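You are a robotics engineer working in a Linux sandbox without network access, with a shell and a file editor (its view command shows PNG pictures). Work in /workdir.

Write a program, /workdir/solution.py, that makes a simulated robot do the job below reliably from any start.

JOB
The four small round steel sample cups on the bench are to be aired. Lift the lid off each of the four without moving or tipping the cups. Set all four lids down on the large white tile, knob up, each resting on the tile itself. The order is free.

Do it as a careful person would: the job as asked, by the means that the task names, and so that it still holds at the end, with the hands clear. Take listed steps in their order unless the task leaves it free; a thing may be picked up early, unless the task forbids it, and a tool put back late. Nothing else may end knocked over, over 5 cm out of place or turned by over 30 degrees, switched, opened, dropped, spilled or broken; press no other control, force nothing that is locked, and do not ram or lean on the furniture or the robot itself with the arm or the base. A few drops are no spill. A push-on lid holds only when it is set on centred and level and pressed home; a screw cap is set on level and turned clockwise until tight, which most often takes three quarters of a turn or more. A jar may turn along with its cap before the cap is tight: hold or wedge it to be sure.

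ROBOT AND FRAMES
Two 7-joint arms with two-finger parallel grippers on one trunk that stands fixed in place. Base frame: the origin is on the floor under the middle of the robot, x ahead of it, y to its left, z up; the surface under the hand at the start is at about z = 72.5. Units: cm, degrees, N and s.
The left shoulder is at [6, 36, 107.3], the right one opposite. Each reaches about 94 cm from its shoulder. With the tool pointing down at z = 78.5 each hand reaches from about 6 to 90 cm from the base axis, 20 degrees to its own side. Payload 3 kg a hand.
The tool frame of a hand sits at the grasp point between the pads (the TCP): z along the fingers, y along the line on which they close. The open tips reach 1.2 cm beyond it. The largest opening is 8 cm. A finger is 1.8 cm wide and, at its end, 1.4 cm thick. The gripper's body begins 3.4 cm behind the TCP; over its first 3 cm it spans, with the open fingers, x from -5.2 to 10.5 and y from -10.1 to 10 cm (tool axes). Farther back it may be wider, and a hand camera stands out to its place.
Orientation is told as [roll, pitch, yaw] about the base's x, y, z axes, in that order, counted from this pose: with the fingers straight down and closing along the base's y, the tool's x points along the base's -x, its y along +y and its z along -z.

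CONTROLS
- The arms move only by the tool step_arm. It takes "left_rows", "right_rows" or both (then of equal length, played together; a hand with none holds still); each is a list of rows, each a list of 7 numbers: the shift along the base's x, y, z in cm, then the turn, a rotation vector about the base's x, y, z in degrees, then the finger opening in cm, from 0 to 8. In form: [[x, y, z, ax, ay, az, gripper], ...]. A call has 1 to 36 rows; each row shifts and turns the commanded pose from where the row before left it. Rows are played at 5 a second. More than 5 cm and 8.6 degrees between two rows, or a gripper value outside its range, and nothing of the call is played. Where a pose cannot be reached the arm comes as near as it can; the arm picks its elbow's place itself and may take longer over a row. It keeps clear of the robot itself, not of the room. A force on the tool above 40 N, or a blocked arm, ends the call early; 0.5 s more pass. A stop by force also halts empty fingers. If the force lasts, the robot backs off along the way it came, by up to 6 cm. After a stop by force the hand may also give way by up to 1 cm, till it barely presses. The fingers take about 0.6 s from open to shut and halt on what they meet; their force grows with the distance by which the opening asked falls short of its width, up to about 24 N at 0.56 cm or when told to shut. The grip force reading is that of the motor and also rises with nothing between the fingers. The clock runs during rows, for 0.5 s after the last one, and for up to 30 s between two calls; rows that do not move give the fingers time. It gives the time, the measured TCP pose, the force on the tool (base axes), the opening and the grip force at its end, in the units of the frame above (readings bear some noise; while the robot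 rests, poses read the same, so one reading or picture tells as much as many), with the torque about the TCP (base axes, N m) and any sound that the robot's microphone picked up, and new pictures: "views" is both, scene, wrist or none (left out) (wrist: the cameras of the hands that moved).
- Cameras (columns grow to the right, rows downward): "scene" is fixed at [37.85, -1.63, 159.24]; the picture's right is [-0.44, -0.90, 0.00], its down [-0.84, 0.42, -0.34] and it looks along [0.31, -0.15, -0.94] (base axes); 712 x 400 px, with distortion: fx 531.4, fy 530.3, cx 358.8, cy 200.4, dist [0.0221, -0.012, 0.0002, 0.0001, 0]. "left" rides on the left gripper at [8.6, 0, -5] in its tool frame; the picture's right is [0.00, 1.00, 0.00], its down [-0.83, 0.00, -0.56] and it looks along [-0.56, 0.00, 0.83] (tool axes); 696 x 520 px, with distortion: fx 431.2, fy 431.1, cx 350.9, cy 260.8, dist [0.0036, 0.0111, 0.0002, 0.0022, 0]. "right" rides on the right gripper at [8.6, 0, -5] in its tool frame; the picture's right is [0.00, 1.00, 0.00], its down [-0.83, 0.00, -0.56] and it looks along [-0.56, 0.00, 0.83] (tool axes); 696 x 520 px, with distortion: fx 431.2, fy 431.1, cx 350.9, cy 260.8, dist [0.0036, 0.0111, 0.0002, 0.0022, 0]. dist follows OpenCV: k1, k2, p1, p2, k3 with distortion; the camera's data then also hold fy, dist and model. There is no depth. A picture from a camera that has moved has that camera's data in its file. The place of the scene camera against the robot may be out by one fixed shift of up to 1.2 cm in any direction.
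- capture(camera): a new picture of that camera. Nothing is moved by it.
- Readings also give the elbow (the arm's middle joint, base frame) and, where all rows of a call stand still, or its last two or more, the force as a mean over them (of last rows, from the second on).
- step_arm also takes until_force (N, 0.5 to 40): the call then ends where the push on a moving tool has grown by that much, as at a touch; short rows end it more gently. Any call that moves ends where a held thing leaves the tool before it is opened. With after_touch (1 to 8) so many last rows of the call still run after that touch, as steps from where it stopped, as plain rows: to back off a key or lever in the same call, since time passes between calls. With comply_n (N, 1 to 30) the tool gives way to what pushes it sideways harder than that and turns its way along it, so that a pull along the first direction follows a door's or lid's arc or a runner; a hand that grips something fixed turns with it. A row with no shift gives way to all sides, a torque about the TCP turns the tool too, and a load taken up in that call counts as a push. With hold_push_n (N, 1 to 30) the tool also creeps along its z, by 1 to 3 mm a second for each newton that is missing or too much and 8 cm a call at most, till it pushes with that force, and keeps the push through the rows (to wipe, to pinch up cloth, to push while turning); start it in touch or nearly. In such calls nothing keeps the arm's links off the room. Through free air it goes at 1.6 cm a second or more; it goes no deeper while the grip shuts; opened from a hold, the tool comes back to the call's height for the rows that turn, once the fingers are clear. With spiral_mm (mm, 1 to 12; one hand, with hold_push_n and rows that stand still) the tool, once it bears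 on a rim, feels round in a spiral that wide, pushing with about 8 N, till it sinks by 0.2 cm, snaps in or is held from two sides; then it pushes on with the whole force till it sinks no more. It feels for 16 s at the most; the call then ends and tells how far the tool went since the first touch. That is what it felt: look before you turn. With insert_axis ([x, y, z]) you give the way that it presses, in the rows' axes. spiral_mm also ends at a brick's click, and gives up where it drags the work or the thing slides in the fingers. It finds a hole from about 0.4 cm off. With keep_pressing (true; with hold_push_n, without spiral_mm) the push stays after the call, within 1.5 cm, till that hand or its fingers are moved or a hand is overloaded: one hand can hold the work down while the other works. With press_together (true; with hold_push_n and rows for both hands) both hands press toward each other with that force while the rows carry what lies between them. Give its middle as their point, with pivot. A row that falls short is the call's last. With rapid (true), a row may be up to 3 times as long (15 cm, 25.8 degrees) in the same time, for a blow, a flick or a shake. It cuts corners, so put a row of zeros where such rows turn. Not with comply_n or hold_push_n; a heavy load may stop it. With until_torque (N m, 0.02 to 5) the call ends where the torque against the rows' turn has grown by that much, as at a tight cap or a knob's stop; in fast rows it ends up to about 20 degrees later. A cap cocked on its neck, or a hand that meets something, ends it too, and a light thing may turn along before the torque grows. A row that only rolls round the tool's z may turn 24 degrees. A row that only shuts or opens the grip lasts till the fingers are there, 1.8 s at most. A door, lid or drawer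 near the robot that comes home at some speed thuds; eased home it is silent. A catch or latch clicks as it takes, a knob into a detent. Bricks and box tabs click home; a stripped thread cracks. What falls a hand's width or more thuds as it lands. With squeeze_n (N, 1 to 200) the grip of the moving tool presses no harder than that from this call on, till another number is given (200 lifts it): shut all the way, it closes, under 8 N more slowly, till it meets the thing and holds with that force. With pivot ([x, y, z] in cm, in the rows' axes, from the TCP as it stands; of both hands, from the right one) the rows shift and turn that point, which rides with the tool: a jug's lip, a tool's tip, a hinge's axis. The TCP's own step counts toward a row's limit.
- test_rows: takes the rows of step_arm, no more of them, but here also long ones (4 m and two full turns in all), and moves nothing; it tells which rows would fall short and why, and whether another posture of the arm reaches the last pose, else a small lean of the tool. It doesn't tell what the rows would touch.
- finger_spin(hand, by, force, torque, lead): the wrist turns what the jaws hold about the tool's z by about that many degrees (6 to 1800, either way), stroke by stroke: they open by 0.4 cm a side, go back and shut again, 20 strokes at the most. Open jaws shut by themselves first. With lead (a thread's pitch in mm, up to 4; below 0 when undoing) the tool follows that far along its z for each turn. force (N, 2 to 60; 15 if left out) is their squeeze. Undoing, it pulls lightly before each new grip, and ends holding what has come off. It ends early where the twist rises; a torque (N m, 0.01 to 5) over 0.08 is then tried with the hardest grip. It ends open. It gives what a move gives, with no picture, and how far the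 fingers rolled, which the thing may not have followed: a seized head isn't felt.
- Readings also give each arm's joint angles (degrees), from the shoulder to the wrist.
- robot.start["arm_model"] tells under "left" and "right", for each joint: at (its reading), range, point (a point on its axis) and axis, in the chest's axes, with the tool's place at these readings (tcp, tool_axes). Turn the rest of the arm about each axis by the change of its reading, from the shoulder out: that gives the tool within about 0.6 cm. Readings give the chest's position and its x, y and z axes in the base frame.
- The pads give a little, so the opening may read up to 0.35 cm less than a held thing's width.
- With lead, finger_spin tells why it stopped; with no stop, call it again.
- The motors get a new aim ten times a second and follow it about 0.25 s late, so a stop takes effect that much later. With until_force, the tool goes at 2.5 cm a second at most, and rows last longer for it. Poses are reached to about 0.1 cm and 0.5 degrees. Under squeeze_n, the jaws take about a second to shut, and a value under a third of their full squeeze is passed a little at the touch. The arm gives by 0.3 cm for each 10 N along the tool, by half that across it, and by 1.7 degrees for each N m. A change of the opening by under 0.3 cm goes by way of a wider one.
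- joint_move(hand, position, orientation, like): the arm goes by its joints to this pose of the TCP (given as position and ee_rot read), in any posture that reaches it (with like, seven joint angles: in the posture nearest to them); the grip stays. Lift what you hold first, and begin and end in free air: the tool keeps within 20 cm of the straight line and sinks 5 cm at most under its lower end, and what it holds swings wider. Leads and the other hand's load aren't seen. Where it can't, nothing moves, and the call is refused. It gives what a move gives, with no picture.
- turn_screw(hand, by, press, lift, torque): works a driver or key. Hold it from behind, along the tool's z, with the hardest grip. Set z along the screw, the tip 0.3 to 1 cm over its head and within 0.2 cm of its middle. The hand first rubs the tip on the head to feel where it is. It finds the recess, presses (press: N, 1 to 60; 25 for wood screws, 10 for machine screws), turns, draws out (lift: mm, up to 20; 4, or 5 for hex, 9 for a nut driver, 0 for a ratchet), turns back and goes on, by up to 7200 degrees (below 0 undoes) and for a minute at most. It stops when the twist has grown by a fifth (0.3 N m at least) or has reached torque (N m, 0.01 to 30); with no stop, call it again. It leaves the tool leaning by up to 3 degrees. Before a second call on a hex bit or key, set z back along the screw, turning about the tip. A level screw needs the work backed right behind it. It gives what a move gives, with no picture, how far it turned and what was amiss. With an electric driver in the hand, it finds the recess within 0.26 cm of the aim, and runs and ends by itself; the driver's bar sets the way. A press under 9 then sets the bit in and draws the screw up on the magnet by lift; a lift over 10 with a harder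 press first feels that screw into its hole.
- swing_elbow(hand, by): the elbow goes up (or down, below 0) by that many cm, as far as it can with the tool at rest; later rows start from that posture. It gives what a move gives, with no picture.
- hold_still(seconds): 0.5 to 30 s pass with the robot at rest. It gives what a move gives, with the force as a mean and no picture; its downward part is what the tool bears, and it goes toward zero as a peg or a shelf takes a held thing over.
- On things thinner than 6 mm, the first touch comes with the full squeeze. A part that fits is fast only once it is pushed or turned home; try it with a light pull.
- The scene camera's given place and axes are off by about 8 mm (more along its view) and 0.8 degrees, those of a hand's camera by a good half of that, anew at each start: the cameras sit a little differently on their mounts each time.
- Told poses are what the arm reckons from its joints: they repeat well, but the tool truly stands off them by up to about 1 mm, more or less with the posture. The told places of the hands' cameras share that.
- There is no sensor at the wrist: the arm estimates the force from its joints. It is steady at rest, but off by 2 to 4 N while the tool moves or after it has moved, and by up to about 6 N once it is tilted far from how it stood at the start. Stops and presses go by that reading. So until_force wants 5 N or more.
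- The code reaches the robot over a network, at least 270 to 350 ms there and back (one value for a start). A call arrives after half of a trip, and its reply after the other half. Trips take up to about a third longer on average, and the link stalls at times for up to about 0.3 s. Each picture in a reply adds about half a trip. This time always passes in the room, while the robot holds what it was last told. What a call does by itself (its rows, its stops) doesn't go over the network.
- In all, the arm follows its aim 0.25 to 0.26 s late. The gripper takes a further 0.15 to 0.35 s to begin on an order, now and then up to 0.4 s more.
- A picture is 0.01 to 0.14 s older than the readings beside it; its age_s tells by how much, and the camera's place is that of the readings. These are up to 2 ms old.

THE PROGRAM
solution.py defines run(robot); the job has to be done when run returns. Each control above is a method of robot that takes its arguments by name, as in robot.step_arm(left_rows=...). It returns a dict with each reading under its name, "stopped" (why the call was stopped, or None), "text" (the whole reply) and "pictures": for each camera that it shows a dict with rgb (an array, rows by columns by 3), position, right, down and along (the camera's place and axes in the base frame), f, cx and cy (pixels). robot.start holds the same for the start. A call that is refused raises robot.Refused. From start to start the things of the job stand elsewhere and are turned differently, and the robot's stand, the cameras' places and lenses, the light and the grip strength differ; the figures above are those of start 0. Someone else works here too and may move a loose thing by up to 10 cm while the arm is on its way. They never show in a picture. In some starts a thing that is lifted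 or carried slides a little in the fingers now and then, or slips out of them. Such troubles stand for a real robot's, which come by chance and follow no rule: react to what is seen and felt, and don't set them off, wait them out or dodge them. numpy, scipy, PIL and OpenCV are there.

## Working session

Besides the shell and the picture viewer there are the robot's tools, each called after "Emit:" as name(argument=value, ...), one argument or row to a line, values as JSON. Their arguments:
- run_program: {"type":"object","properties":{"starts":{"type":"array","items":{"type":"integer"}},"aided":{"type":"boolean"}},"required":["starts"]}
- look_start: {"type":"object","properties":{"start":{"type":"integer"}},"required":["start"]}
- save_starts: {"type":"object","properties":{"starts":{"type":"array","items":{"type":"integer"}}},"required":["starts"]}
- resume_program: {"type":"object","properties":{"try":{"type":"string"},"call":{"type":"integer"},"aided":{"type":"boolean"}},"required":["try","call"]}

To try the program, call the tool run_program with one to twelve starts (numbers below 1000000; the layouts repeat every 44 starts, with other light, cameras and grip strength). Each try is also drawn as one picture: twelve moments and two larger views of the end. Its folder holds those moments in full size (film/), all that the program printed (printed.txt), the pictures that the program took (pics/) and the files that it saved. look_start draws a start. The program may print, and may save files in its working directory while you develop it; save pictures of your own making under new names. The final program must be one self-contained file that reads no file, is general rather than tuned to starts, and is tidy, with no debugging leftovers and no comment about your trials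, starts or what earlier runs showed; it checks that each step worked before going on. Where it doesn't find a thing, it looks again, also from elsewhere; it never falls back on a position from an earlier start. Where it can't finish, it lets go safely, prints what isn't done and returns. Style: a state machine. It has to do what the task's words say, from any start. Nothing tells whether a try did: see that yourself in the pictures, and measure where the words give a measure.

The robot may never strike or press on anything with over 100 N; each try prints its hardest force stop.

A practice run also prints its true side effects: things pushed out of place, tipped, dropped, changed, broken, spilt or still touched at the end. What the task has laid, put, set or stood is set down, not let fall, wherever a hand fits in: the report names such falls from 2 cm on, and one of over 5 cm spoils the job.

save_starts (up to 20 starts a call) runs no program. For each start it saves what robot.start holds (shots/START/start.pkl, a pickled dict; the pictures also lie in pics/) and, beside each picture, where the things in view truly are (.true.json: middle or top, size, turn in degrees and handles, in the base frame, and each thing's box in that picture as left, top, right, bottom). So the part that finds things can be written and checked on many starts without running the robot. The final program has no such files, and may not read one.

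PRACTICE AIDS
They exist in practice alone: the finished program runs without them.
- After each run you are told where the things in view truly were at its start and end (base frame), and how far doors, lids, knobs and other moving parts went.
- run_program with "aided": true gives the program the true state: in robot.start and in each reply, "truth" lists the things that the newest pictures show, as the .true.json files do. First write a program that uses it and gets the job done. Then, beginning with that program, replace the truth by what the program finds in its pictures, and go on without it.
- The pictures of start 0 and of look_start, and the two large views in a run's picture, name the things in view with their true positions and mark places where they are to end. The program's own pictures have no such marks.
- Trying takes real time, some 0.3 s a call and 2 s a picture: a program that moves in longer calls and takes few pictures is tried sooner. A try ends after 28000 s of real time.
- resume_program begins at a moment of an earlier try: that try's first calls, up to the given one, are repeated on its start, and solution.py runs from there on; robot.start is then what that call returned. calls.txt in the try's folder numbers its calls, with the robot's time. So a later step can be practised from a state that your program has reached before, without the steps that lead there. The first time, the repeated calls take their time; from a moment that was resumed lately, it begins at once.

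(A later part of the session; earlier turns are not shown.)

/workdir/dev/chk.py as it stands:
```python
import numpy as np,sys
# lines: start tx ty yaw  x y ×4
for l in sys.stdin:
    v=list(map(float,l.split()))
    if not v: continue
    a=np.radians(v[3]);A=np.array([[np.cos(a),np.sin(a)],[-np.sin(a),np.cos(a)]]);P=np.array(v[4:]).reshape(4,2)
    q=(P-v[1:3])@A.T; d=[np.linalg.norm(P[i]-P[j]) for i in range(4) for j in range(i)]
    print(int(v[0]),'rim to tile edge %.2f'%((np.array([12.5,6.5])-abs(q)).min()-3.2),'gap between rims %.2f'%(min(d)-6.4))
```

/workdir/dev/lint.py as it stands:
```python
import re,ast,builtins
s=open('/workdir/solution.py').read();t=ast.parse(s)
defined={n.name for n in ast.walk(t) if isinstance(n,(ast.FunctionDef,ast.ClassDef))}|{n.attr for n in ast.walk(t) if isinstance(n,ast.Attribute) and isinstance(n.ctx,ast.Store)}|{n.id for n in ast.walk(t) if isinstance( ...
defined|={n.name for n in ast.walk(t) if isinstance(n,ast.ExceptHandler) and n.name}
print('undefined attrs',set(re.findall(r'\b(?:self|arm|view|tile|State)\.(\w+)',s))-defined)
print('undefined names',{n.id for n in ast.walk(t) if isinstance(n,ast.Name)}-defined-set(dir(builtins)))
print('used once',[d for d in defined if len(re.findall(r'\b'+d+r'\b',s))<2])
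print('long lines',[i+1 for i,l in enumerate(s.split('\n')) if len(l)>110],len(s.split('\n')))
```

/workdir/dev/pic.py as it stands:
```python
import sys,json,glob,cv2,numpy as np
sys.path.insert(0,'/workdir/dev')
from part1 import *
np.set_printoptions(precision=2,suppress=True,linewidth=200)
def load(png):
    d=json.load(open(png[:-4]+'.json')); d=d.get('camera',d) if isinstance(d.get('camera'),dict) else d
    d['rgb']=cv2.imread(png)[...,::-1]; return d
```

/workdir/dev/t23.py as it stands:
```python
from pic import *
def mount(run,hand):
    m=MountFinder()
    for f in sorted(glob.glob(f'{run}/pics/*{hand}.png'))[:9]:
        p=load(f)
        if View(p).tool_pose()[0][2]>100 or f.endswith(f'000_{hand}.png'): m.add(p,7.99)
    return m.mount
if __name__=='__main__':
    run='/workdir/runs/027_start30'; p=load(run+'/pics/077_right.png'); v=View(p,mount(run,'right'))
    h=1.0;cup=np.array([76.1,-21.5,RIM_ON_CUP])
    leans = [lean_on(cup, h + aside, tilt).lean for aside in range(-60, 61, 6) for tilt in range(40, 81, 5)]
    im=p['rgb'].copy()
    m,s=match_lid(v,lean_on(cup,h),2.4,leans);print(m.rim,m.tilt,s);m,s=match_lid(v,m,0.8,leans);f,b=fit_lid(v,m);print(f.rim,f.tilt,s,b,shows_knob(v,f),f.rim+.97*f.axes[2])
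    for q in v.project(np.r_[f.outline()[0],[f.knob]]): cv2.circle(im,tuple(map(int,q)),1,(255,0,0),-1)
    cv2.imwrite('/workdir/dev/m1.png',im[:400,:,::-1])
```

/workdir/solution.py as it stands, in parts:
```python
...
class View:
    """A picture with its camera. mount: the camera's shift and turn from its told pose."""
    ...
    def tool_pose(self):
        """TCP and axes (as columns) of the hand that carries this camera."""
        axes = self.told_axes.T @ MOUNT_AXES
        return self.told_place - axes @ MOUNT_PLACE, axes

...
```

Emit:
run_program(
  starts=[348,341,323,325,319,315,336,330,350,314,347,340],
)

```text
start 348: the program ran to its end; ended at 139 s after 68 calls; force stops 0; side effects: none; picture: runs/030_start348/film.png
truly, at the start (base frame, cm): domed cup lid middle [80.8, 17.8, 77.6], turned -90.0 degrees; large white tile middle [60.6, -26.4, 72.8], turned -88.0 degrees; domed cup lid middle [80.9, 10.8, 77.6], turned -67.0 degrees; domed cup lid middle [81.4, -2.9, 77.6], turned -21.0 degrees; flat cup lid middle [81.5, -16.3, 77.6], turned 25.0 degrees; amber rubber tube middle [74.8, 32.1, 72.9]; steel sample cup middle [80.8, 17.8, 74.6], turned -90.0 degrees; pipette plunger middle [82.8, 26.5, 73.8], slid to -0.0 (shut 0.0, open 1.2); steel sample cup middle [80.9, 10.8, 74.6], turned -67.0 degrees; bath temperature dial middle [84.5, 6.5, 81.3], turned to 0.0 degrees (shut 0.0, open 260.0); steel sample cup middle [81.5, -16.3, 74.6], turned 25.0 degrees; knobbed hole cap middle [94.8, 13.2, 95.6], turned -89.0 degrees; wide steel ring middle [94.8, 13.2, 95.0], turned -89.0 degrees; narrow steel ring middle [94.8, 13.2, 95.0], turned -89.0 degrees; bagged buffer salt bottle middle [85.3, 42.2, 75.8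], turned -88.0 degrees; pipette middle [94.6, 28.8, 73.3], turned 15.0 degrees
truly, at the end (base frame, cm): domed cup lid middle [62.4, -23.8, 74.3], turned -90.0 degrees; large white tile middle [60.6, -26.4, 72.8], turned -88.0 degrees; domed cup lid middle [57.2, -18.0, 74.3], turned -67.0 degrees; domed cup lid middle [57.6, -29.3, 74.3], turned -21.0 degrees; flat cup lid middle [62.9, -34.6, 74.3], turned 25.0 degrees; steel sample cup middle [81.5, -16.3, 74.6], turned 25.0 degrees; bath mains switch middle [84.9, -6.4, 81.3], turned to 0.0 degrees (shut 0.0, open 90.0)
truly, parts that move: pipette plunger slides from 0 (shut) to 12 (open) mm: -0 at the start, -0 to -0 on the way, -0 at the end; bath temperature dial turns from 0 (shut) to 260 (open) degrees: 0 at the start, 0 to 0 on the way, 0 at the end; bath mains switch turns from 0 (shut) to 90 (open) degrees: 0 at the start, 0 to 0 on the way, 0 at the end; vial box lid turns from 0 (shut) to 160 (open) degrees: -0 at the start, -0 to -0 on the way, -0 at the end; hot plate dial turns from 0 (shut) to 270 (open) degrees: 0 at the start, 0 to 0 on the way, 0 at the end
Done: all four lids rest on the tile, knob up.

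start 341: the program ran to its end; ended at 128 s after 68 calls; force stops 0; side effects: none; picture: runs/030_start341/film.png
truly, at the start (base frame, cm): domed cup lid middle [75.8, 22.8, 77.6], turned -90.0 degrees; large white tile middle [60.6, -15.5, 72.8], turned 75.0 degrees; domed cup lid middle [75.9, 15.8, 77.6], turned -67.0 degrees; domed cup lid middle [76.4, 2.1, 77.6], turned -21.0 degrees; flat cup lid middle [76.5, -11.3, 77.6], turned 25.0 degrees; amber rubber tube middle [69.8, 37.1, 72.9]; pipette plunger middle [77.8, 31.5, 73.8], slid to -0.0 (shut 0.0, open 1.2); steel sample cup middle [75.8, 22.8, 74.6], turned -90.0 degrees; wide steel ring middle [89.8, 18.2, 95.0], turned -89.0 degrees; bath temperature dial middle [79.5, 11.5, 81.3], turned to 0.0 degrees (shut 0.0, open 260.0); steel sample cup middle [75.9, 15.8, 74.6], turned -67.0 degrees; bagged buffer salt bottle middle [80.3, 47.2, 75.8], turned -88.0 degrees; steel sample cup middle [76.5, -11.3, 74.6], turned 25.0 degrees; pipette middle [89.6, 33.8, 73.3], turned 15.0 degrees; black vial cap middle [66.0, 61.7, 77.0], turned -50.0 degrees; napkin pack middle [71.9, -52.7, 77.6], turned -81.0 degrees
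truly, at the end (base frame, cm): domed cup lid middle [60.2, -6.9, 74.3], turned -90.0 degrees; large white tile middle [60.6, -15.5, 72.8], turned 75.0 degrees; domed cup lid middle [63.3, -13.3, 74.3], turned -66.0 degrees; domed cup lid middle [57.1, -17.4, 74.3], turned -22.0 degrees; flat cup lid middle [60.6, -24.1, 74.3], turned 25.0 degrees; bath mains switch middle [79.9, -1.4, 81.3], turned to 0.0 degrees (shut 0.0, open 90.0); steel sample cup middle [76.5, -11.3, 74.6], turned 25.0 degrees; steel sample cup middle [76.4, 2.1, 74.6], turned -21.0 degrees; wide steel ring middle [90.0, 6.8, 95.0], turned -89.0 degrees; bath temperature dial middle [79.5, 11.5, 81.3], turned to 0.0 degrees (shut 0.0, open 260.0)
truly, parts that move: pipette plunger slides from 0 (shut) to 12 (open) mm: -0 at the start, -0 to -0 on the way, -0 at the end; bath temperature dial turns from 0 (shut) to 260 (open) degrees: 0 at the start, 0 to 0 on the way, 0 at the end; bath mains switch turns from 0 (shut) to 90 (open) degrees: 0 at the start, 0 to 0 on the way, 0 at the end; hot plate dial turns from 0 (shut) to 270 (open) degrees: 0 at the start, 0 to 0 on the way, 0 at the end
Done: all four lids rest on the tile, knob up.

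start 323: the program ran to its end; ended at 184 s after 95 calls; force stops 0; side effects: none; picture: runs/030_start323/film.png
truly, at the start (base frame, cm): domed cup lid middle [80.8, 17.8, 77.6], turned -90.0 degrees; large white tile middle [68.5, -6.3, 72.8], turned -88.0 degrees; domed cup lid middle [80.9, 10.8, 77.6], turned -67.0 degrees; domed cup lid middle [81.4, -2.9, 77.6], turned -21.0 degrees; flat cup lid middle [81.5, -16.3, 77.6], turned 25.0 degrees; amber rubber tube middle [74.8, 32.1, 72.9]; steel sample cup middle [81.5, -16.3, 74.6], turned 25.0 degrees; bath mains switch middle [84.9, -6.4, 81.3], turned to 0.0 degrees (shut 0.0, open 90.0); steel sample cup middle [80.8, 17.8, 74.6], turned -90.0 degrees; steel sample cup middle [80.9, 10.8, 74.6], turned -67.0 degrees; pipette plunger middle [82.8, 26.5, 73.8], slid to -0.0 (shut 0.0, open 1.2); steel sample cup middle [81.4, -2.9, 74.6], turned -21.0 degrees; bath temperature dial middle [84.5, 6.5, 81.3], turned to 0.0 degrees (shut 0.0, open 260.0); knobbed hole cap middle [95.2, -9.5, 95.6], turned -89.0 degrees; wide steel ring middle [95.2, -9.5, 95.0], turned -89.0 degrees; narrow steel ring middle [95.2, -9.5, 95.0], turned -89.0 degrees
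truly, at the end (base frame, cm): domed cup lid middle [65.8, 1.6, 74.3], turned -110.0 degrees; large white tile middle [68.5, -6.3, 72.8], turned -88.0 degrees; domed cup lid middle [65.6, -9.2, 74.3], turned -66.0 degrees; domed cup lid middle [70.6, -3.9, 74.3], turned -20.0 degrees; flat cup lid middle [71.0, -14.7, 74.3], turned 25.0 degrees; bath mains switch middle [84.9, -6.4, 81.3], turned to 0.0 degrees (shut 0.0, open 90.0); knobbed hole cap middle [95.2, -9.5, 95.6], turned -89.0 degrees; wide steel ring middle [95.2, -9.5, 95.0], turned -89.0 degrees; narrow steel ring middle [95.2, -9.5, 95.0], turned -89.0 degrees; bath temperature dial middle [84.5, 6.5, 81.3], turned to 0.0 degrees (shut 0.0, open 260.0); knobbed hole cap middle [95.0, 1.8, 95.6], turned -89.0 degrees; wide steel ring middle [95.0, 1.8, 95.0], turned -89.0 degrees; narrow steel ring middle [95.0, 1.8, 95.0], turned -89.0 degrees; black vial cap middle [97.8, -5.4, 100.3], turned -60.0 degrees; steel sample cup middle [81.5, -2.9, 74.6], turned -22.0 degrees; steel sample cup middle [81.5, -16.3, 74.6], turned 25.0 degrees
truly, parts that move: bath mains switch turns from 0 (shut) to 90 (open) degrees: 0 at the start, 0 to 0 on the way, 0 at the end; pipette plunger slides from 0 (shut) to 12 (open) mm: -0 at the start, -0 to -0 on the way, -0 at the end; bath temperature dial turns from 0 (shut) to 260 (open) degrees: 0 at the start, 0 to 0 on the way, 0 at the end
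Trying again: the lid slipped out of the fingers.
Done: all four lids rest on the tile, knob up.

start 325: the program ran to its end; ended at 128 s after 68 calls; force stops 0; side effects: none; picture: runs/030_start325/film.png
truly, at the start (base frame, cm): domed cup lid middle [75.8, 22.8, 77.6], turned -90.0 degrees; large white tile middle [58.8, -6.8, 72.8], turned 87.0 degrees; domed cup lid middle [75.9, 15.8, 77.6], turned -67.0 degrees; domed cup lid middle [76.4, 2.1, 77.6], turned -21.0 degrees; flat cup lid middle [76.5, -11.3, 77.6], turned 25.0 degrees; amber rubber tube middle [69.8, 37.1, 72.9]; steel sample cup middle [75.8, 22.8, 74.6], turned -90.0 degrees; pipette plunger middle [77.8, 31.5, 73.8], slid to -0.0 (shut 0.0, open 1.2); steel sample cup middle [75.9, 15.8, 74.6], turned -67.0 degrees; steel sample cup middle [76.5, -11.3, 74.6], turned 25.0 degrees; bath temperature dial middle [79.5, 11.5, 81.3], turned to 0.0 degrees (shut 0.0, open 260.0); bath mains switch middle [79.9, -1.4, 81.3], turned to 0.0 degrees (shut 0.0, open 90.0); narrow steel ring middle [89.8, 18.2, 95.0], turned -89.0 degrees; wide steel ring middle [89.8, 18.2, 95.0], turned -89.0 degrees; knobbed hole cap middle [89.8, 18.2, 95.6], turned -89.0 degrees; pipette middle [89.6, 33.8, 73.3], turned 15.0 degrees
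truly, at the end (base frame, cm): domed cup lid middle [56.6, 1.7, 74.3], turned -94.0 degrees; large white tile middle [58.8, -6.8, 72.8], turned 87.0 degrees; domed cup lid middle [61.0, -4.3, 74.3], turned -67.0 degrees; domed cup lid middle [55.8, -9.5, 74.3], turned -21.0 degrees; flat cup lid middle [60.4, -15.4, 74.3], turned 25.0 degrees; bath mains switch middle [79.9, -1.4, 81.3], turned to 0.0 degrees (shut 0.0, open 90.0); knobbed hole cap middle [90.2, -4.5, 95.6], turned -89.0 degrees; wide steel ring middle [90.2, -4.5, 95.0], turned -89.0 degrees; narrow steel ring middle [90.2, -4.5, 95.0], turned -89.0 degrees; steel sample cup middle [76.5, -11.3, 74.6], turned 25.0 degrees; steel sample cup middle [76.4, 2.1, 74.6], turned -21.0 degrees; bath temperature dial middle [79.5, 11.5, 81.3], turned to 0.0 degrees (shut 0.0, open 260.0); knobbed hole cap middle [90.0, 6.8, 95.6], turned -89.0 degrees; wide steel ring middle [90.0, 6.8, 95.0], turned -89.0 degrees; narrow steel ring middle [90.0, 6.8, 95.0], turned -89.0 degrees; black vial cap middle [94.8, 3.1, 100.3], turned -90.0 degrees
truly, parts that move: pipette plunger slides from 0 (shut) to 12 (open) mm: -0 at the start, -0 to -0 on the way, -0 at the end; bath temperature dial turns from 0 (shut) to 260 (open) degrees: 0 at the start, 0 to 0 on the way, 0 at the end; bath mains switch turns from 0 (shut) to 90 (open) degrees: 0 at the start, 0 to 0 on the way, 0 at the end; hot plate dial turns from 0 (shut) to 270 (open) degrees: 0 at the start, 0 to 0 on the way, 0 at the end
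Done: all four lids rest on the tile, knob up.

start 319: the program ran to its end; ended at 128 s after 69 calls; force stops 0; side effects: none; picture: runs/030_start319/film.png
truly, at the start (base frame, cm): domed cup lid middle [75.8, 7.8, 77.6], turned -90.0 degrees; large white tile middle [59.6, -24.4, 72.8], turned 64.0 degrees; domed cup lid middle [75.9, 0.8, 77.6], turned -67.0 degrees; domed cup lid middle [76.4, -12.9, 77.6], turned -21.0 degrees; flat cup lid middle [76.5, -26.3, 77.6], turned 25.0 degrees; amber rubber tube middle [69.8, 22.1, 72.9]; steel sample cup middle [75.8, 7.8, 74.6], turned -90.0 degrees; pipette plunger middle [77.8, 16.5, 73.8], slid to -0.0 (shut 0.0, open 1.2); steel sample cup middle [75.9, 0.8, 74.6], turned -67.0 degrees; bath temperature dial middle [79.5, -3.5, 81.3], turned to 0.0 degrees (shut 0.0, open 260.0); knobbed hole cap middle [89.8, 3.2, 95.6], turned -89.0 degrees; wide steel ring middle [89.8, 3.2, 95.0], turned -89.0 degrees; narrow steel ring middle [89.8, 3.2, 95.0], turned -89.0 degrees; bagged buffer salt bottle middle [80.3, 32.2, 75.8], turned -88.0 degrees; steel sample cup middle [76.5, -26.3, 74.6], turned 25.0 degrees; pipette middle [89.6, 18.8, 73.3], turned 15.0 degrees
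truly, at the end (base frame, cm): domed cup lid middle [60.7, -15.5, 74.3], turned -90.0 degrees; large white tile middle [59.6, -24.4, 72.8], turned 64.0 degrees; domed cup lid middle [62.8, -22.9, 74.3], turned -66.0 degrees; domed cup lid middle [55.8, -25.7, 74.3], turned -21.0 degrees; flat cup lid middle [58.0, -32.9, 74.3], turned 24.0 degrees; bath mains switch middle [79.9, -16.4, 81.3], turned to 0.0 degrees (shut 0.0, open 90.0); steel sample cup middle [76.5, -26.3, 74.6], turned 25.0 degrees; steel sample cup middle [76.4, -12.9, 74.6], turned -21.0 degrees; knobbed hole cap middle [90.2, -19.5, 95.6], turned -89.0 degrees; wide steel ring middle [90.2, -19.5, 95.0], turned -89.0 degrees; narrow steel ring middle [90.2, -19.5, 95.0], turned -89.0 degrees; bath temperature dial middle [79.5, -3.5, 81.3], turned to 0.0 degrees (shut 0.0, open 260.0); knobbed hole cap middle [90.0, -8.2, 95.6], turned -89.0 degrees; wide steel ring middle [90.0, -8.2, 95.0], turned -89.0 degrees; narrow steel ring middle [90.0, -8.2, 95.0], turned -89.0 degrees; steel sample cup middle [75.9, 0.8, 74.6], turned -67.0 degrees
truly, parts that move: pipette plunger slides from 0 (shut) to 12 (open) mm: -0 at the start, -0 to -0 on the way, -0 at the end; bath temperature dial turns from 0 (shut) to 260 (open) degrees: 0 at the start, 0 to 0 on the way, 0 at the end; bath mains switch turns from 0 (shut) to 90 (open) degrees: 0 at the start, 0 to 0 on the way, 0 at the end; hot plate dial turns from 0 (shut) to 270 (open) degrees: 0 at the start, 0 to 0 on the way, 0 at the end
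Done: all four lids rest on the tile, knob up.

start 315: the program ran to its end; ended at 118 s after 66 calls; force stops 0; side effects: none; picture: runs/030_start315/film.png
truly, at the start (base frame, cm): domed cup lid middle [50.8, 17.8, 77.6], turned -90.0 degrees; large white tile middle [35.6, -2.0, 72.8], turned 90.0 degrees; domed cup lid middle [50.9, 10.8, 77.6], turned -67.0 degrees; domed cup lid middle [51.4, -2.9, 77.6], turned -21.0 degrees; flat cup lid middle [51.5, -16.3, 77.6], turned 25.0 degrees; pipette plunger middle [52.8, 26.5, 73.8], slid to -0.0 (shut 0.0, open 1.2); steel sample cup middle [50.8, 17.8, 74.6], turned -90.0 degrees; narrow steel ring middle [64.8, 13.2, 95.0], turned -89.0 degrees; wide steel ring middle [64.8, 13.2, 95.0], turned -89.0 degrees; knobbed hole cap middle [64.8, 13.2, 95.6], turned -89.0 degrees; amber rubber tube middle [44.8, 32.1, 72.9]; pipette middle [64.6, 28.8, 73.3], turned 15.0 degrees; wide steel ring middle [65.2, -9.5, 95.0], turned -89.0 degrees; narrow steel ring middle [65.2, -9.5, 95.0], turned -89.0 degrees; bath temperature dial middle [54.5, 6.5, 81.3], turned to 0.0 degrees (shut 0.0, open 260.0); steel sample cup middle [50.9, 10.8, 74.6], turned -67.0 degrees
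truly, at the end (base frame, cm): domed cup lid middle [32.8, 6.3, 74.3], turned -90.0 degrees; large white tile middle [35.6, -2.0, 72.8], turned 90.0 degrees; domed cup lid middle [37.8, 0.6, 74.3], turned -66.0 degrees; domed cup lid middle [32.9, -4.8, 74.3], turned -22.0 degrees; flat cup lid middle [37.8, -10.5, 74.3], turned 25.0 degrees; black vial cap middle [41.0, 56.7, 77.0], turned -50.0 degrees; black vial cap middle [42.1, 60.9, 77.0], turned -90.0 degrees; glass sample vial middle [41.0, 56.7, 75.0], turned -50.0 degrees; glass sample vial middle [42.1, 60.9, 75.0], turned -90.0 degrees; bath mains switch middle [54.9, -6.4, 81.3], turned to 0.0 degrees (shut 0.0, open 90.0); bath temperature dial middle [54.5, 6.5, 81.3], turned to 0.0 degrees (shut 0.0, open 260.0); knobbed hole cap middle [65.0, 1.8, 95.6], turned -89.0 degrees; wide steel ring middle [65.0, 1.8, 95.0], turned -89.0 degrees; narrow steel ring middle [65.0, 1.8, 95.0], turned -89.0 degrees; steel sample cup middle [51.4, -2.9, 74.6], turned -21.0 degrees; wide steel ring middle [65.2, -9.5, 95.0], turned -89.0 degrees
truly, parts that move: pipette plunger slides from 0 (shut) to 12 (open) mm: -0 at the start, -0 to -0 on the way, -0 at the end; bath temperature dial turns from 0 (shut) to 260 (open) degrees: 0 at the start, 0 to 0 on the way, 0 at the end; bath mains switch turns from 0 (shut) to 90 (open) degrees: 0 at the start, 0 to 0 on the way, 0 at the end
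Done: all four lids rest on the tile, knob up.

start 336: the program ran to its end; ended at 125 s after 68 calls; force stops 0; side effects: none; picture: runs/030_start336/film.png
truly, at the start (base frame, cm): domed cup lid middle [50.8, 17.8, 77.6], turned -90.0 degrees; large white tile middle [35.4, 4.7, 72.8], turned -101.0 degrees; domed cup lid middle [50.9, 10.8, 77.6], turned -67.0 degrees; domed cup lid middle [51.4, -2.9, 77.6], turned -21.0 degrees; flat cup lid middle [51.5, -16.3, 77.6], turned 25.0 degrees; knobbed hole cap middle [65.2, -9.5, 95.6], turned -89.0 degrees; wide steel ring middle [65.2, -9.5, 95.0], turned -89.0 degrees; narrow steel ring middle [65.2, -9.5, 95.0], turned -89.0 degrees; knobbed hole cap middle [64.8, 13.2, 95.6], turned -89.0 degrees; wide steel ring middle [64.8, 13.2, 95.0], turned -89.0 degrees; narrow steel ring middle [64.8, 13.2, 95.0], turned -89.0 degrees; bath mains switch middle [54.9, -6.4, 81.3], turned to 0.0 degrees (shut 0.0, open 90.0); green vial box middle [70.7, -4.9, 100.8], turned -124.0 degrees; knobbed hole cap middle [65.0, 1.8, 95.6], turned -89.0 degrees; wide steel ring middle [65.0, 1.8, 95.0], turned -89.0 degrees; narrow steel ring middle [65.0, 1.8, 95.0], turned -89.0 degrees
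truly, at the end (base frame, cm): domed cup lid middle [34.6, 13.5, 74.3], turned -90.0 degrees; large white tile middle [35.4, 4.7, 72.8], turned -101.0 degrees; domed cup lid middle [38.4, 7.0, 74.3], turned -67.0 degrees; domed cup lid middle [32.3, 2.4, 74.3], turned -21.0 degrees; flat cup lid middle [36.1, -3.9, 74.3], turned 25.0 degrees; black vial cap middle [41.0, 56.7, 77.0], turned -50.0 degrees; black vial cap middle [42.1, 60.9, 77.0], turned -90.0 degrees; glass sample vial middle [41.0, 56.7, 75.0], turned -50.0 degrees; bath temperature dial middle [54.5, 6.5, 81.3], turned to 0.0 degrees (shut 0.0, open 260.0); bath mains switch middle [54.9, -6.4, 81.3], turned to 0.0 degrees (shut 0.0, open 90.0); knobbed hole cap middle [65.0, 1.8, 95.6], turned -89.0 degrees; wide steel ring middle [65.0, 1.8, 95.0], turned -89.0 degrees; narrow steel ring middle [65.0, 1.8, 95.0], turned -89.0 degrees; wide steel ring middle [64.8, 13.2, 95.0], turned -89.0 degrees; steel sample cup middle [50.9, 10.8, 74.6], turned -67.0 degrees; steel sample cup middle [51.4, -2.9, 74.6], turned -21.0 degrees
truly, parts that move: bath mains switch turns from 0 (shut) to 90 (open) degrees: 0 at the start, 0 to 0 on the way, 0 at the end; bath temperature dial turns from 0 (shut) to 260 (open) degrees: 0 at the start, 0 to 0 on the way, 0 at the end; pipette plunger slides from 0 (shut) to 12 (open) mm: -0 at the start, -0 to -0 on the way, -0 at the end; hot plate dial turns from 0 (shut) to 270 (open) degrees: 0 at the start, 0 to 0 on the way, 0 at the end
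Done: all four lids rest on the tile, knob up.

start 330: the program ran to its end; ended at 139 s after 70 calls; force stops 0; side effects: none; picture: runs/030_start330/film.png
truly, at the start (base frame, cm): domed cup lid middle [55.8, 12.8, 77.6], turned -90.0 degrees; large white tile middle [37.2, -14.6, 72.8], turned 105.0 degrees; domed cup lid middle [55.9, 5.8, 77.6], turned -67.0 degrees; domed cup lid middle [56.4, -7.9, 77.6], turned -21.0 degrees; flat cup lid middle [56.5, -21.3, 77.6], turned 25.0 degrees; knobbed hole cap middle [69.8, 8.2, 95.6], turned -89.0 degrees; wide steel ring middle [69.8, 8.2, 95.0], turned -89.0 degrees; narrow steel ring middle [69.8, 8.2, 95.0], turned -89.0 degrees; bath temperature dial middle [59.5, 1.5, 81.3], turned to 0.0 degrees (shut 0.0, open 260.0); steel sample cup middle [56.5, -21.3, 74.6], turned 25.0 degrees; steel sample cup middle [55.8, 12.8, 74.6], turned -90.0 degrees; steel sample cup middle [55.9, 5.8, 74.6], turned -67.0 degrees; bath mains switch middle [59.9, -11.4, 81.3], turned to 0.0 degrees (shut 0.0, open 90.0); pipette plunger middle [57.8, 21.5, 73.8], slid to -0.0 (shut 0.0, open 1.2); knobbed hole cap middle [70.0, -3.2, 95.6], turned -89.0 degrees; wide steel ring middle [70.0, -3.2, 95.0], turned -89.0 degrees
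truly, at the end (base frame, cm): domed cup lid middle [32.4, -7.2, 74.3], turned -90.0 degrees; large white tile middle [37.2, -14.6, 72.8], turned 105.0 degrees; domed cup lid middle [35.4, -18.0, 74.3], turned -67.0 degrees; domed cup lid middle [38.4, -11.2, 74.3], turned -21.0 degrees; flat cup lid middle [41.2, -22.0, 74.3], turned 25.0 degrees; bath mains switch middle [59.9, -11.4, 81.3], turned to 0.0 degrees (shut 0.0, open 90.0); napkin pack middle [51.9, -62.7, 77.6], turned -81.0 degrees; steel sample cup middle [56.4, -7.9, 74.6], turned -21.0 degrees; steel sample cup middle [56.5, -21.3, 74.6], turned 25.0 degrees; bath temperature dial middle [59.5, 1.5, 81.3], turned to 0.0 degrees (shut 0.0, open 260.0); knobbed hole cap middle [70.2, -14.5, 95.6], turned -89.0 degrees; wide steel ring middle [70.2, -14.5, 95.0], turned -89.0 degrees; narrow steel ring middle [70.2, -14.5, 95.0], turned -89.0 degrees; knobbed hole cap middle [70.0, -3.2, 95.6], turned -89.0 degrees; wide steel ring middle [70.0, -3.2, 95.0], turned -89.0 degrees; narrow steel ring middle [70.0, -3.2, 95.0], turned -89.0 degrees
truly, parts that move: bath temperature dial turns from 0 (shut) to 260 (open) degrees: 0 at the start, 0 to 0 on the way, 0 at the end; bath mains switch turns from 0 (shut) to 90 (open) degrees: 0 at the start, 0 to 0 on the way, 0 at the end; pipette plunger slides from 0 (shut) to 12 (open) mm: -0 at the start, -0 to -0 on the way, -0 at the end
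Done: all four lids rest on the tile, knob up.

start 350: the program ran to its end; ended at 128 s after 68 calls; force stops 0; side effects: none; picture: runs/030_start350/film.png
truly, at the start (base frame, cm): domed cup lid middle [70.8, 17.8, 77.6], turned -90.0 degrees; large white tile middle [53.2, -16.5, 72.8], turned 118.0 degrees; domed cup lid middle [70.9, 10.8, 77.6], turned -67.0 degrees; domed cup lid middle [71.4, -2.9, 77.6], turned -21.0 degrees; flat cup lid middle [71.5, -16.3, 77.6], turned 25.0 degrees; steel sample cup middle [71.5, -16.3, 74.6], turned 25.0 degrees; bath mains switch middle [74.9, -6.4, 81.3], turned to 0.0 degrees (shut 0.0, open 90.0); knobbed hole cap middle [85.2, -9.5, 95.6], turned -89.0 degrees; wide steel ring middle [85.2, -9.5, 95.0], turned -89.0 degrees; narrow steel ring middle [85.2, -9.5, 95.0], turned -89.0 degrees; amber rubber tube middle [64.8, 32.1, 72.9]; steel sample cup middle [71.4, -2.9, 74.6], turned -21.0 degrees; steel sample cup middle [70.8, 17.8, 74.6], turned -90.0 degrees; pipette plunger middle [72.8, 26.5, 73.8], slid to -0.0 (shut 0.0, open 1.2); knobbed hole cap middle [85.0, 1.8, 95.6], turned -89.0 degrees; wide steel ring middle [85.0, 1.8, 95.0], turned -89.0 degrees
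truly, at the end (base frame, cm): domed cup lid middle [54.0, -12.9, 74.3], turned -90.0 degrees; large white tile middle [53.2, -16.5, 72.8], turned 118.0 degrees; domed cup lid middle [46.9, -10.4, 74.3], turned -67.0 degrees; domed cup lid middle [59.2, -22.9, 74.3], turned -21.0 degrees; flat cup lid middle [52.3, -20.3, 74.3], turned 25.0 degrees; bath mains switch middle [74.9, -6.4, 81.3], turned to 0.0 degrees (shut 0.0, open 90.0); steel sample cup middle [71.5, -16.3, 74.6], turned 25.0 degrees; knobbed hole cap middle [85.2, -9.5, 95.6], turned -89.0 degrees; wide steel ring middle [85.2, -9.5, 95.0], turned -89.0 degrees; narrow steel ring middle [85.2, -9.5, 95.0], turned -89.0 degrees; steel sample cup middle [71.4, -2.9, 74.6], turned -21.0 degrees; bath temperature dial middle [74.5, 6.5, 81.3], turned to 0.0 degrees (shut 0.0, open 260.0); knobbed hole cap middle [85.0, 1.8, 95.6], turned -89.0 degrees; wide steel ring middle [85.0, 1.8, 95.0], turned -89.0 degrees; narrow steel ring middle [85.0, 1.8, 95.0], turned -89.0 degrees; vial box lid middle [90.7, -4.9, 106.8], turned to -0.0 degrees (shut 0.0, open 160.0)
truly, parts that move: bath mains switch turns from 0 (shut) to 90 (open) degrees: 0 at the start, 0 to 0 on the way, 0 at the end; pipette plunger slides from 0 (shut) to 12 (open) mm: -0 at the start, -0 to -0 on the way, -0 at the end; bath temperature dial turns from 0 (shut) to 260 (open) degrees: 0 at the start, 0 to 0 on the way, 0 at the end; vial box lid turns from 0 (shut) to 160 (open) degrees: -0 at the start, -0 to -0 on the way, -0 at the end
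Done: all four lids rest on the tile, knob up.

start 314: the program ran to its end; ended at 125 s after 68 calls; force stops 0; side effects: none; picture: runs/030_start314/film.png
truly, at the start (base frame, cm): domed cup lid middle [50.8, 17.8, 77.6], turned -90.0 degrees; large white tile middle [38.5, 2.7, 72.8], turned -87.0 degrees; domed cup lid middle [50.9, 10.8, 77.6], turned -67.0 degrees; domed cup lid middle [51.4, -2.9, 77.6], turned -21.0 degrees; flat cup lid middle [51.5, -16.3, 77.6], turned 25.0 degrees; knobbed hole cap middle [64.8, 13.2, 95.6], turned -89.0 degrees; wide steel ring middle [64.8, 13.2, 95.0], turned -89.0 degrees; narrow steel ring middle [64.8, 13.2, 95.0], turned -89.0 degrees; knobbed hole cap middle [65.2, -9.5, 95.6], turned -89.0 degrees; wide steel ring middle [65.2, -9.5, 95.0], turned -89.0 degrees; narrow steel ring middle [65.2, -9.5, 95.0], turned -89.0 degrees; pipette middle [64.6, 28.8, 73.3], turned 15.0 degrees; white carrier bag middle [71.8, 38.8, 81.4]; pipette plunger middle [52.8, 26.5, 73.8], slid to -0.0 (shut 0.0, open 1.2); knobbed hole cap middle [65.0, 1.8, 95.6], turned -89.0 degrees; wide steel ring middle [65.0, 1.8, 95.0], turned -89.0 degrees
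truly, at the end (base frame, cm): domed cup lid middle [35.2, 11.1, 74.3], turned -90.0 degrees; large white tile middle [38.5, 2.7, 72.8], turned -87.0 degrees; domed cup lid middle [40.3, 5.7, 74.3], turned -67.0 degrees; domed cup lid middle [35.7, -0.2, 74.3], turned -21.0 degrees; flat cup lid middle [40.9, -5.5, 74.3], turned 25.0 degrees; black vial cap middle [41.0, 56.7, 77.0], turned -50.0 degrees; black vial cap middle [42.1, 60.9, 77.0], turned -90.0 degrees; bath temperature dial middle [54.5, 6.5, 81.3], turned to 0.0 degrees (shut 0.0, open 260.0); glass sample vial middle [41.0, 56.7, 75.0], turned -50.0 degrees; bath mains switch middle [54.9, -6.4, 81.3], turned to 0.0 degrees (shut 0.0, open 90.0); glass sample vial middle [42.1, 60.9, 75.0], turned -90.0 degrees; knobbed hole cap middle [65.0, 1.8, 95.6], turned -89.0 degrees; wide steel ring middle [65.0, 1.8, 95.0], turned -89.0 degrees; narrow steel ring middle [65.0, 1.8, 95.0], turned -89.0 degrees; knobbed hole cap middle [64.8, 13.2, 95.6], turned -89.0 degrees; wide steel ring middle [64.8, 13.2, 95.0], turned -89.0 degrees
truly, parts that move: pipette plunger slides from 0 (shut) to 12 (open) mm: -0 at the start, -0 to -0 on the way, -0 at the end; bath temperature dial turns from 0 (shut) to 260 (open) degrees: 0 at the start, 0 to 0 on the way, 0 at the end; hot plate dial turns from 0 (shut) to 270 (open) degrees: 0 at the start, 0 to 0 on the way, 0 at the end; bath mains switch turns from 0 (shut) to 90 (open) degrees: 0 at the start, 0 to 0 on the way, 0 at the end
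Done: all four lids rest on the tile, knob up.

start 347: the program ran to its end; ended at 130 s after 69 calls; force stops 0; side effects: none; picture: runs/030_start347/film.png
truly, at the start (base frame, cm): domed cup lid middle [55.8, 22.8, 77.6], turned -90.0 degrees; large white tile middle [36.7, -4.0, 72.8], turned -94.0 degrees; domed cup lid middle [55.9, 15.8, 77.6], turned -67.0 degrees; domed cup lid middle [56.4, 2.1, 77.6], turned -21.0 degrees; flat cup lid middle [56.5, -11.3, 77.6], turned 25.0 degrees; steel sample cup middle [56.5, -11.3, 74.6], turned 25.0 degrees; knobbed hole cap middle [69.8, 18.2, 95.6], turned -89.0 degrees; bath mains switch middle [59.9, -1.4, 81.3], turned to 0.0 degrees (shut 0.0, open 90.0); wide steel ring middle [69.8, 18.2, 95.0], turned -89.0 degrees; narrow steel ring middle [69.8, 18.2, 95.0], turned -89.0 degrees; narrow steel ring middle [70.2, -4.5, 95.0], turned -89.0 degrees; wide steel ring middle [70.2, -4.5, 95.0], turned -89.0 degrees; knobbed hole cap middle [70.2, -4.5, 95.6], turned -89.0 degrees; bath temperature dial middle [59.5, 11.5, 81.3], turned to 0.0 degrees (shut 0.0, open 260.0); steel sample cup middle [55.8, 22.8, 74.6], turned -90.0 degrees; pipette plunger middle [57.8, 31.5, 73.8], slid to -0.0 (shut 0.0, open 1.2)
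truly, at the end (base frame, cm): domed cup lid middle [34.7, 4.7, 74.3], turned -90.0 degrees; large white tile middle [36.7, -4.0, 72.8], turned -94.0 degrees; domed cup lid middle [39.3, -1.3, 74.3], turned -67.0 degrees; domed cup lid middle [34.0, -6.5, 74.3], turned -21.0 degrees; flat cup lid middle [38.5, -12.5, 74.3], turned 25.0 degrees; black vial cap middle [46.0, 61.7, 77.0], turned -50.0 degrees; black vial cap middle [47.1, 65.9, 77.0], turned -90.0 degrees; glass sample vial middle [46.0, 61.7, 75.0], turned -50.0 degrees; bath mains switch middle [59.9, -1.4, 81.3], turned to 0.0 degrees (shut 0.0, open 90.0); glass sample vial middle [47.1, 65.9, 75.0], turned -90.0 degrees; bath temperature dial middle [59.5, 11.5, 81.3], turned to 0.0 degrees (shut 0.0, open 260.0); steel sample cup middle [56.4, 2.1, 74.6], turned -21.0 degrees; steel sample cup middle [56.5, -11.3, 74.6], turned 25.0 degrees; knobbed hole cap middle [70.2, -4.5, 95.6], turned -89.0 degrees; wide steel ring middle [70.2, -4.5, 95.0], turned -89.0 degrees; narrow steel ring middle [70.2, -4.5, 95.0], turned -89.0 degrees
truly, parts that move: bath mains switch turns from 0 (shut) to 90 (open) degrees: 0 at the start, 0 to 0 on the way, 0 at the end; bath temperature dial turns from 0 (shut) to 260 (open) degrees: 0 at the start, 0 to 0 on the way, 0 at the end; pipette plunger slides from 0 (shut) to 12 (open) mm: -0 at the start, -0 to -0 on the way, -0 at the end
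Done: all four lids rest on the tile, knob up.

start 340: the program ran to its end; ended at 128 s after 68 calls; force stops 0; side effects: none; picture: runs/030_start340/film.png
truly, at the start (base frame, cm): domed cup lid middle [70.8, 7.8, 77.6], turned -90.0 degrees; large white tile middle [56.0, -24.6, 72.8], turned -106.0 degrees; domed cup lid middle [70.9, 0.8, 77.6], turned -67.0 degrees; domed cup lid middle [71.4, -12.9, 77.6], turned -21.0 degrees; flat cup lid middle [71.5, -26.3, 77.6], turned 25.0 degrees; amber rubber tube middle [64.8, 22.1, 72.9]; steel sample cup middle [70.8, 7.8, 74.6], turned -90.0 degrees; pipette plunger middle [72.8, 16.5, 73.8], slid to -0.0 (shut 0.0, open 1.2); steel sample cup middle [70.9, 0.8, 74.6], turned -67.0 degrees; bath temperature dial middle [74.5, -3.5, 81.3], turned to 0.0 degrees (shut 0.0, open 260.0); narrow steel ring middle [84.8, 3.2, 95.0], turned -89.0 degrees; wide steel ring middle [84.8, 3.2, 95.0], turned -89.0 degrees; knobbed hole cap middle [84.8, 3.2, 95.6], turned -89.0 degrees; pipette middle [84.6, 18.8, 73.3], turned 15.0 degrees; bagged buffer salt bottle middle [75.3, 32.2, 75.8], turned -88.0 degrees; steel sample cup middle [71.4, -12.9, 74.6], turned -21.0 degrees
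truly, at the end (base frame, cm): domed cup lid middle [55.6, -15.8, 74.3], turned -90.0 degrees; large white tile middle [56.0, -24.6, 72.8], turned -106.0 degrees; domed cup lid middle [58.9, -22.5, 74.3], turned -67.0 degrees; domed cup lid middle [52.4, -26.4, 74.3], turned -21.0 degrees; flat cup lid middle [55.8, -33.3, 74.3], turned 25.0 degrees; bath mains switch middle [74.9, -16.4, 81.3], turned to 0.0 degrees (shut 0.0, open 90.0); knobbed hole cap middle [85.2, -19.5, 95.6], turned -89.0 degrees; wide steel ring middle [85.2, -19.5, 95.0], turned -89.0 degrees; narrow steel ring middle [85.2, -19.5, 95.0], turned -89.0 degrees; steel sample cup middle [71.5, -26.3, 74.6], turned 25.0 degrees; steel sample cup middle [71.4, -12.9, 74.6], turned -21.0 degrees; black vial cap middle [87.8, -15.4, 100.3], turned -60.0 degrees; bath temperature dial middle [74.5, -3.5, 81.3], turned to 0.0 degrees (shut 0.0, open 260.0); knobbed hole cap middle [85.0, -8.2, 95.6], turned -89.0 degrees; wide steel ring middle [85.0, -8.2, 95.0], turned -89.0 degrees; narrow steel ring middle [85.0, -8.2, 95.0], turned -89.0 degrees
truly, parts that move: pipette plunger slides from 0 (shut) to 12 (open) mm: -0 at the start, -0 to -0 on the way, -0 at the end; bath temperature dial turns from 0 (shut) to 260 (open) degrees: 0 at the start, 0 to 0 on the way, 0 at the end; bath mains switch turns from 0 (shut) to 90 (open) degrees: 0 at the start, 0 to 0 on the way, 0 at the end; hot plate dial turns from 0 (shut) to 270 (open) degrees: 0 at the start, 0 to 0 on the way, 0 at the end
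Done: all four lids rest on the tile, knob up.
```

```bash
cd /workdir && python dev/chk.py <<'E'
348 60.6 -26.4 -88 62.4 -23.8 57.2 -18.0 57.6 -29.3 62.9 -34.6
341 60.6 -15.5 75 60.2 -6.9 63.3 -13.3 57.1 -17.4 60.6 -24.1
323 68.5 -6.3 -88 65.8 1.6 65.6 -9.2 70.6 -3.9 71.0 -14.7
325 58.8 -6.8 87 56.6 1.7 61.0 -4.3 55.8 -9.5 60.4 -15.4
319 59.6 -24.4 64 60.7 -15.5 62.8 -22.9 55.8 -25.7 58.0 -32.9
315 35.6 -2.0 90 32.8 6.3 37.8 0.6 32.9 -4.8 37.8 -10.5
336 35.4 4.7 -101 34.6 13.5 38.4 7.0 32.3 2.4 36.1 -3.9
330 37.2 -14.6 105 32.4 -7.2 35.4 -18.0 38.4 -11.2 41.2 -22.0
350 53.2 -16.5 118 54.0 -12.9 46.9 -10.4 59.2 -22.9 52.3 -20.3
314 38.5 2.7 -87 35.2 11.1 40.3 5.7 35.7 -0.2 40.9 -5.5
347 36.7 -4.0 -94 34.7 4.7 39.3 -1.3 34.0 -6.5 38.5 -12.5
340 56.0 -24.6 -106 55.6 -15.8 58.9 -22.5 52.4 -26.4 55.8 -33.3
E
cmp solution.py runs/030_start340/solution.py && echo "same file as tried"; grep -n -i -E "truth|open\(|pickle|trace|debug|start [0-9]" solution.py
cd dev; python - <<'E'
from t23 import *
fs=[sorted(glob.glob(d+'/pics/*t.png'))[-1] for d in sorted(glob.glob('/workdir/runs/030_*'))]
hi=[f for f in sorted(glob.glob('/workdir/runs/030_start323/pics/*t.png'))[2:] if View(load(f)).tool_pose()[0][2]>100]; print(len(hi))
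fs+=(hi[1:]+[hi[-1]]*8)[:8]
ims=[cv2.resize(cv2.imread(f)[40:400],None,fx=.48,fy=.48,interpolation=cv2.INTER_AREA) for f in fs]
cv2.imwrite('m1.png',np.vstack([np.hstack(ims[i:i+4]) for i in range(0,20,4)]))
E
```

```text
348 rim to tile edge 0.20 gap between rims 0.90
341 rim to tile edge 0.41 gap between rims 0.71
323 rim to tile edge 0.30 gap between rims 0.89
325 rim to tile edge 0.45 gap between rims 0.95
319 rim to tile edge 0.39 gap between rims 1.13
315 rim to tile edge 0.50 gap between rims 0.89
336 rim to tile edge 0.70 gap between rims 0.96
330 rim to tile edge 0.58 gap between rims 0.65
350 rim to tile edge 0.60 gap between rims 0.97
314 rim to tile edge 0.35 gap between rims 1.02
347 rim to tile edge 0.70 gap between rims 1.02
340 rim to tile edge 0.34 gap between rims 1.07
same file as tried
7
```

View /workdir/dev/m1.png

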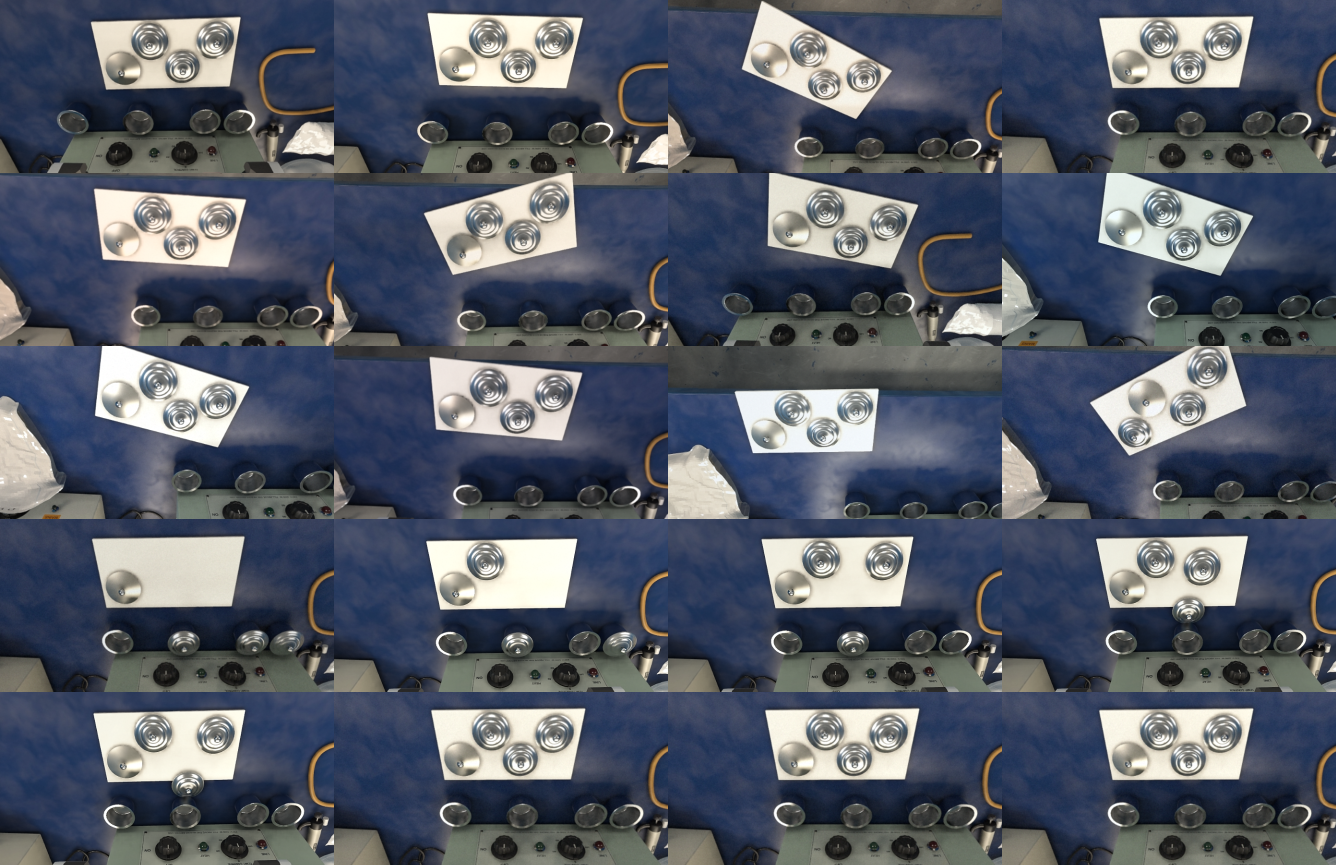

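```bash
cd /workdir && cmp solution.py runs/030_start340/solution.py && echo "same file as last tried" && python dev/lint.py && tail -4 solution.py && grep -n "#" solution.py | grep -v -- "-----" | cut -c1-130
```

```text
same file as last tried
undefined attrs set()
undefined names set()
used once []
long lines [] 973


def run(robot):
    Job(robot).run()
19:# The things of the job.
32:# How a lid may lie: level or, after a fall, propped on the tile's edge or on another lid.
36:# What a picture has to show.
44:# Four places on the tile, along and across it, that leave room between the lids and to the edges.
49:# Handling. The hand leans away from the water bath, which stands close behind the cups.
65:# A hand camera's nominal mount in the tool frame: place, and rows right, down, along.
68:# Three sides of a pad's dark flank, in tool axes with y counted from the pad's face.
350:    # Where the camera sees the tile's flank, the step may be at the flank's top or foot.
460:                # A ring of a lid's dome can pass for the rim of a lid lower down.
641:        self.arm = self.arms[0]  # the one at work; the other is parked
643:        self.cups = []  # each as the lid that was first seen on it
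645:        self.lid = None  # the one that is being moved, as it lay
646:        self.goal = None  # the hand's pose over that lid's spot on the tile
647:        self.tried = []  # the lid of each attempt
648:        self.visited = []  # each spot that a lid was brought to
661:    # States
806:    # Steps that the states share
878:    # Planning
947:        back += max(lid.tilt - 30, 0) / 45  # the fingers keep off the dome of a lid that stands steeply
```

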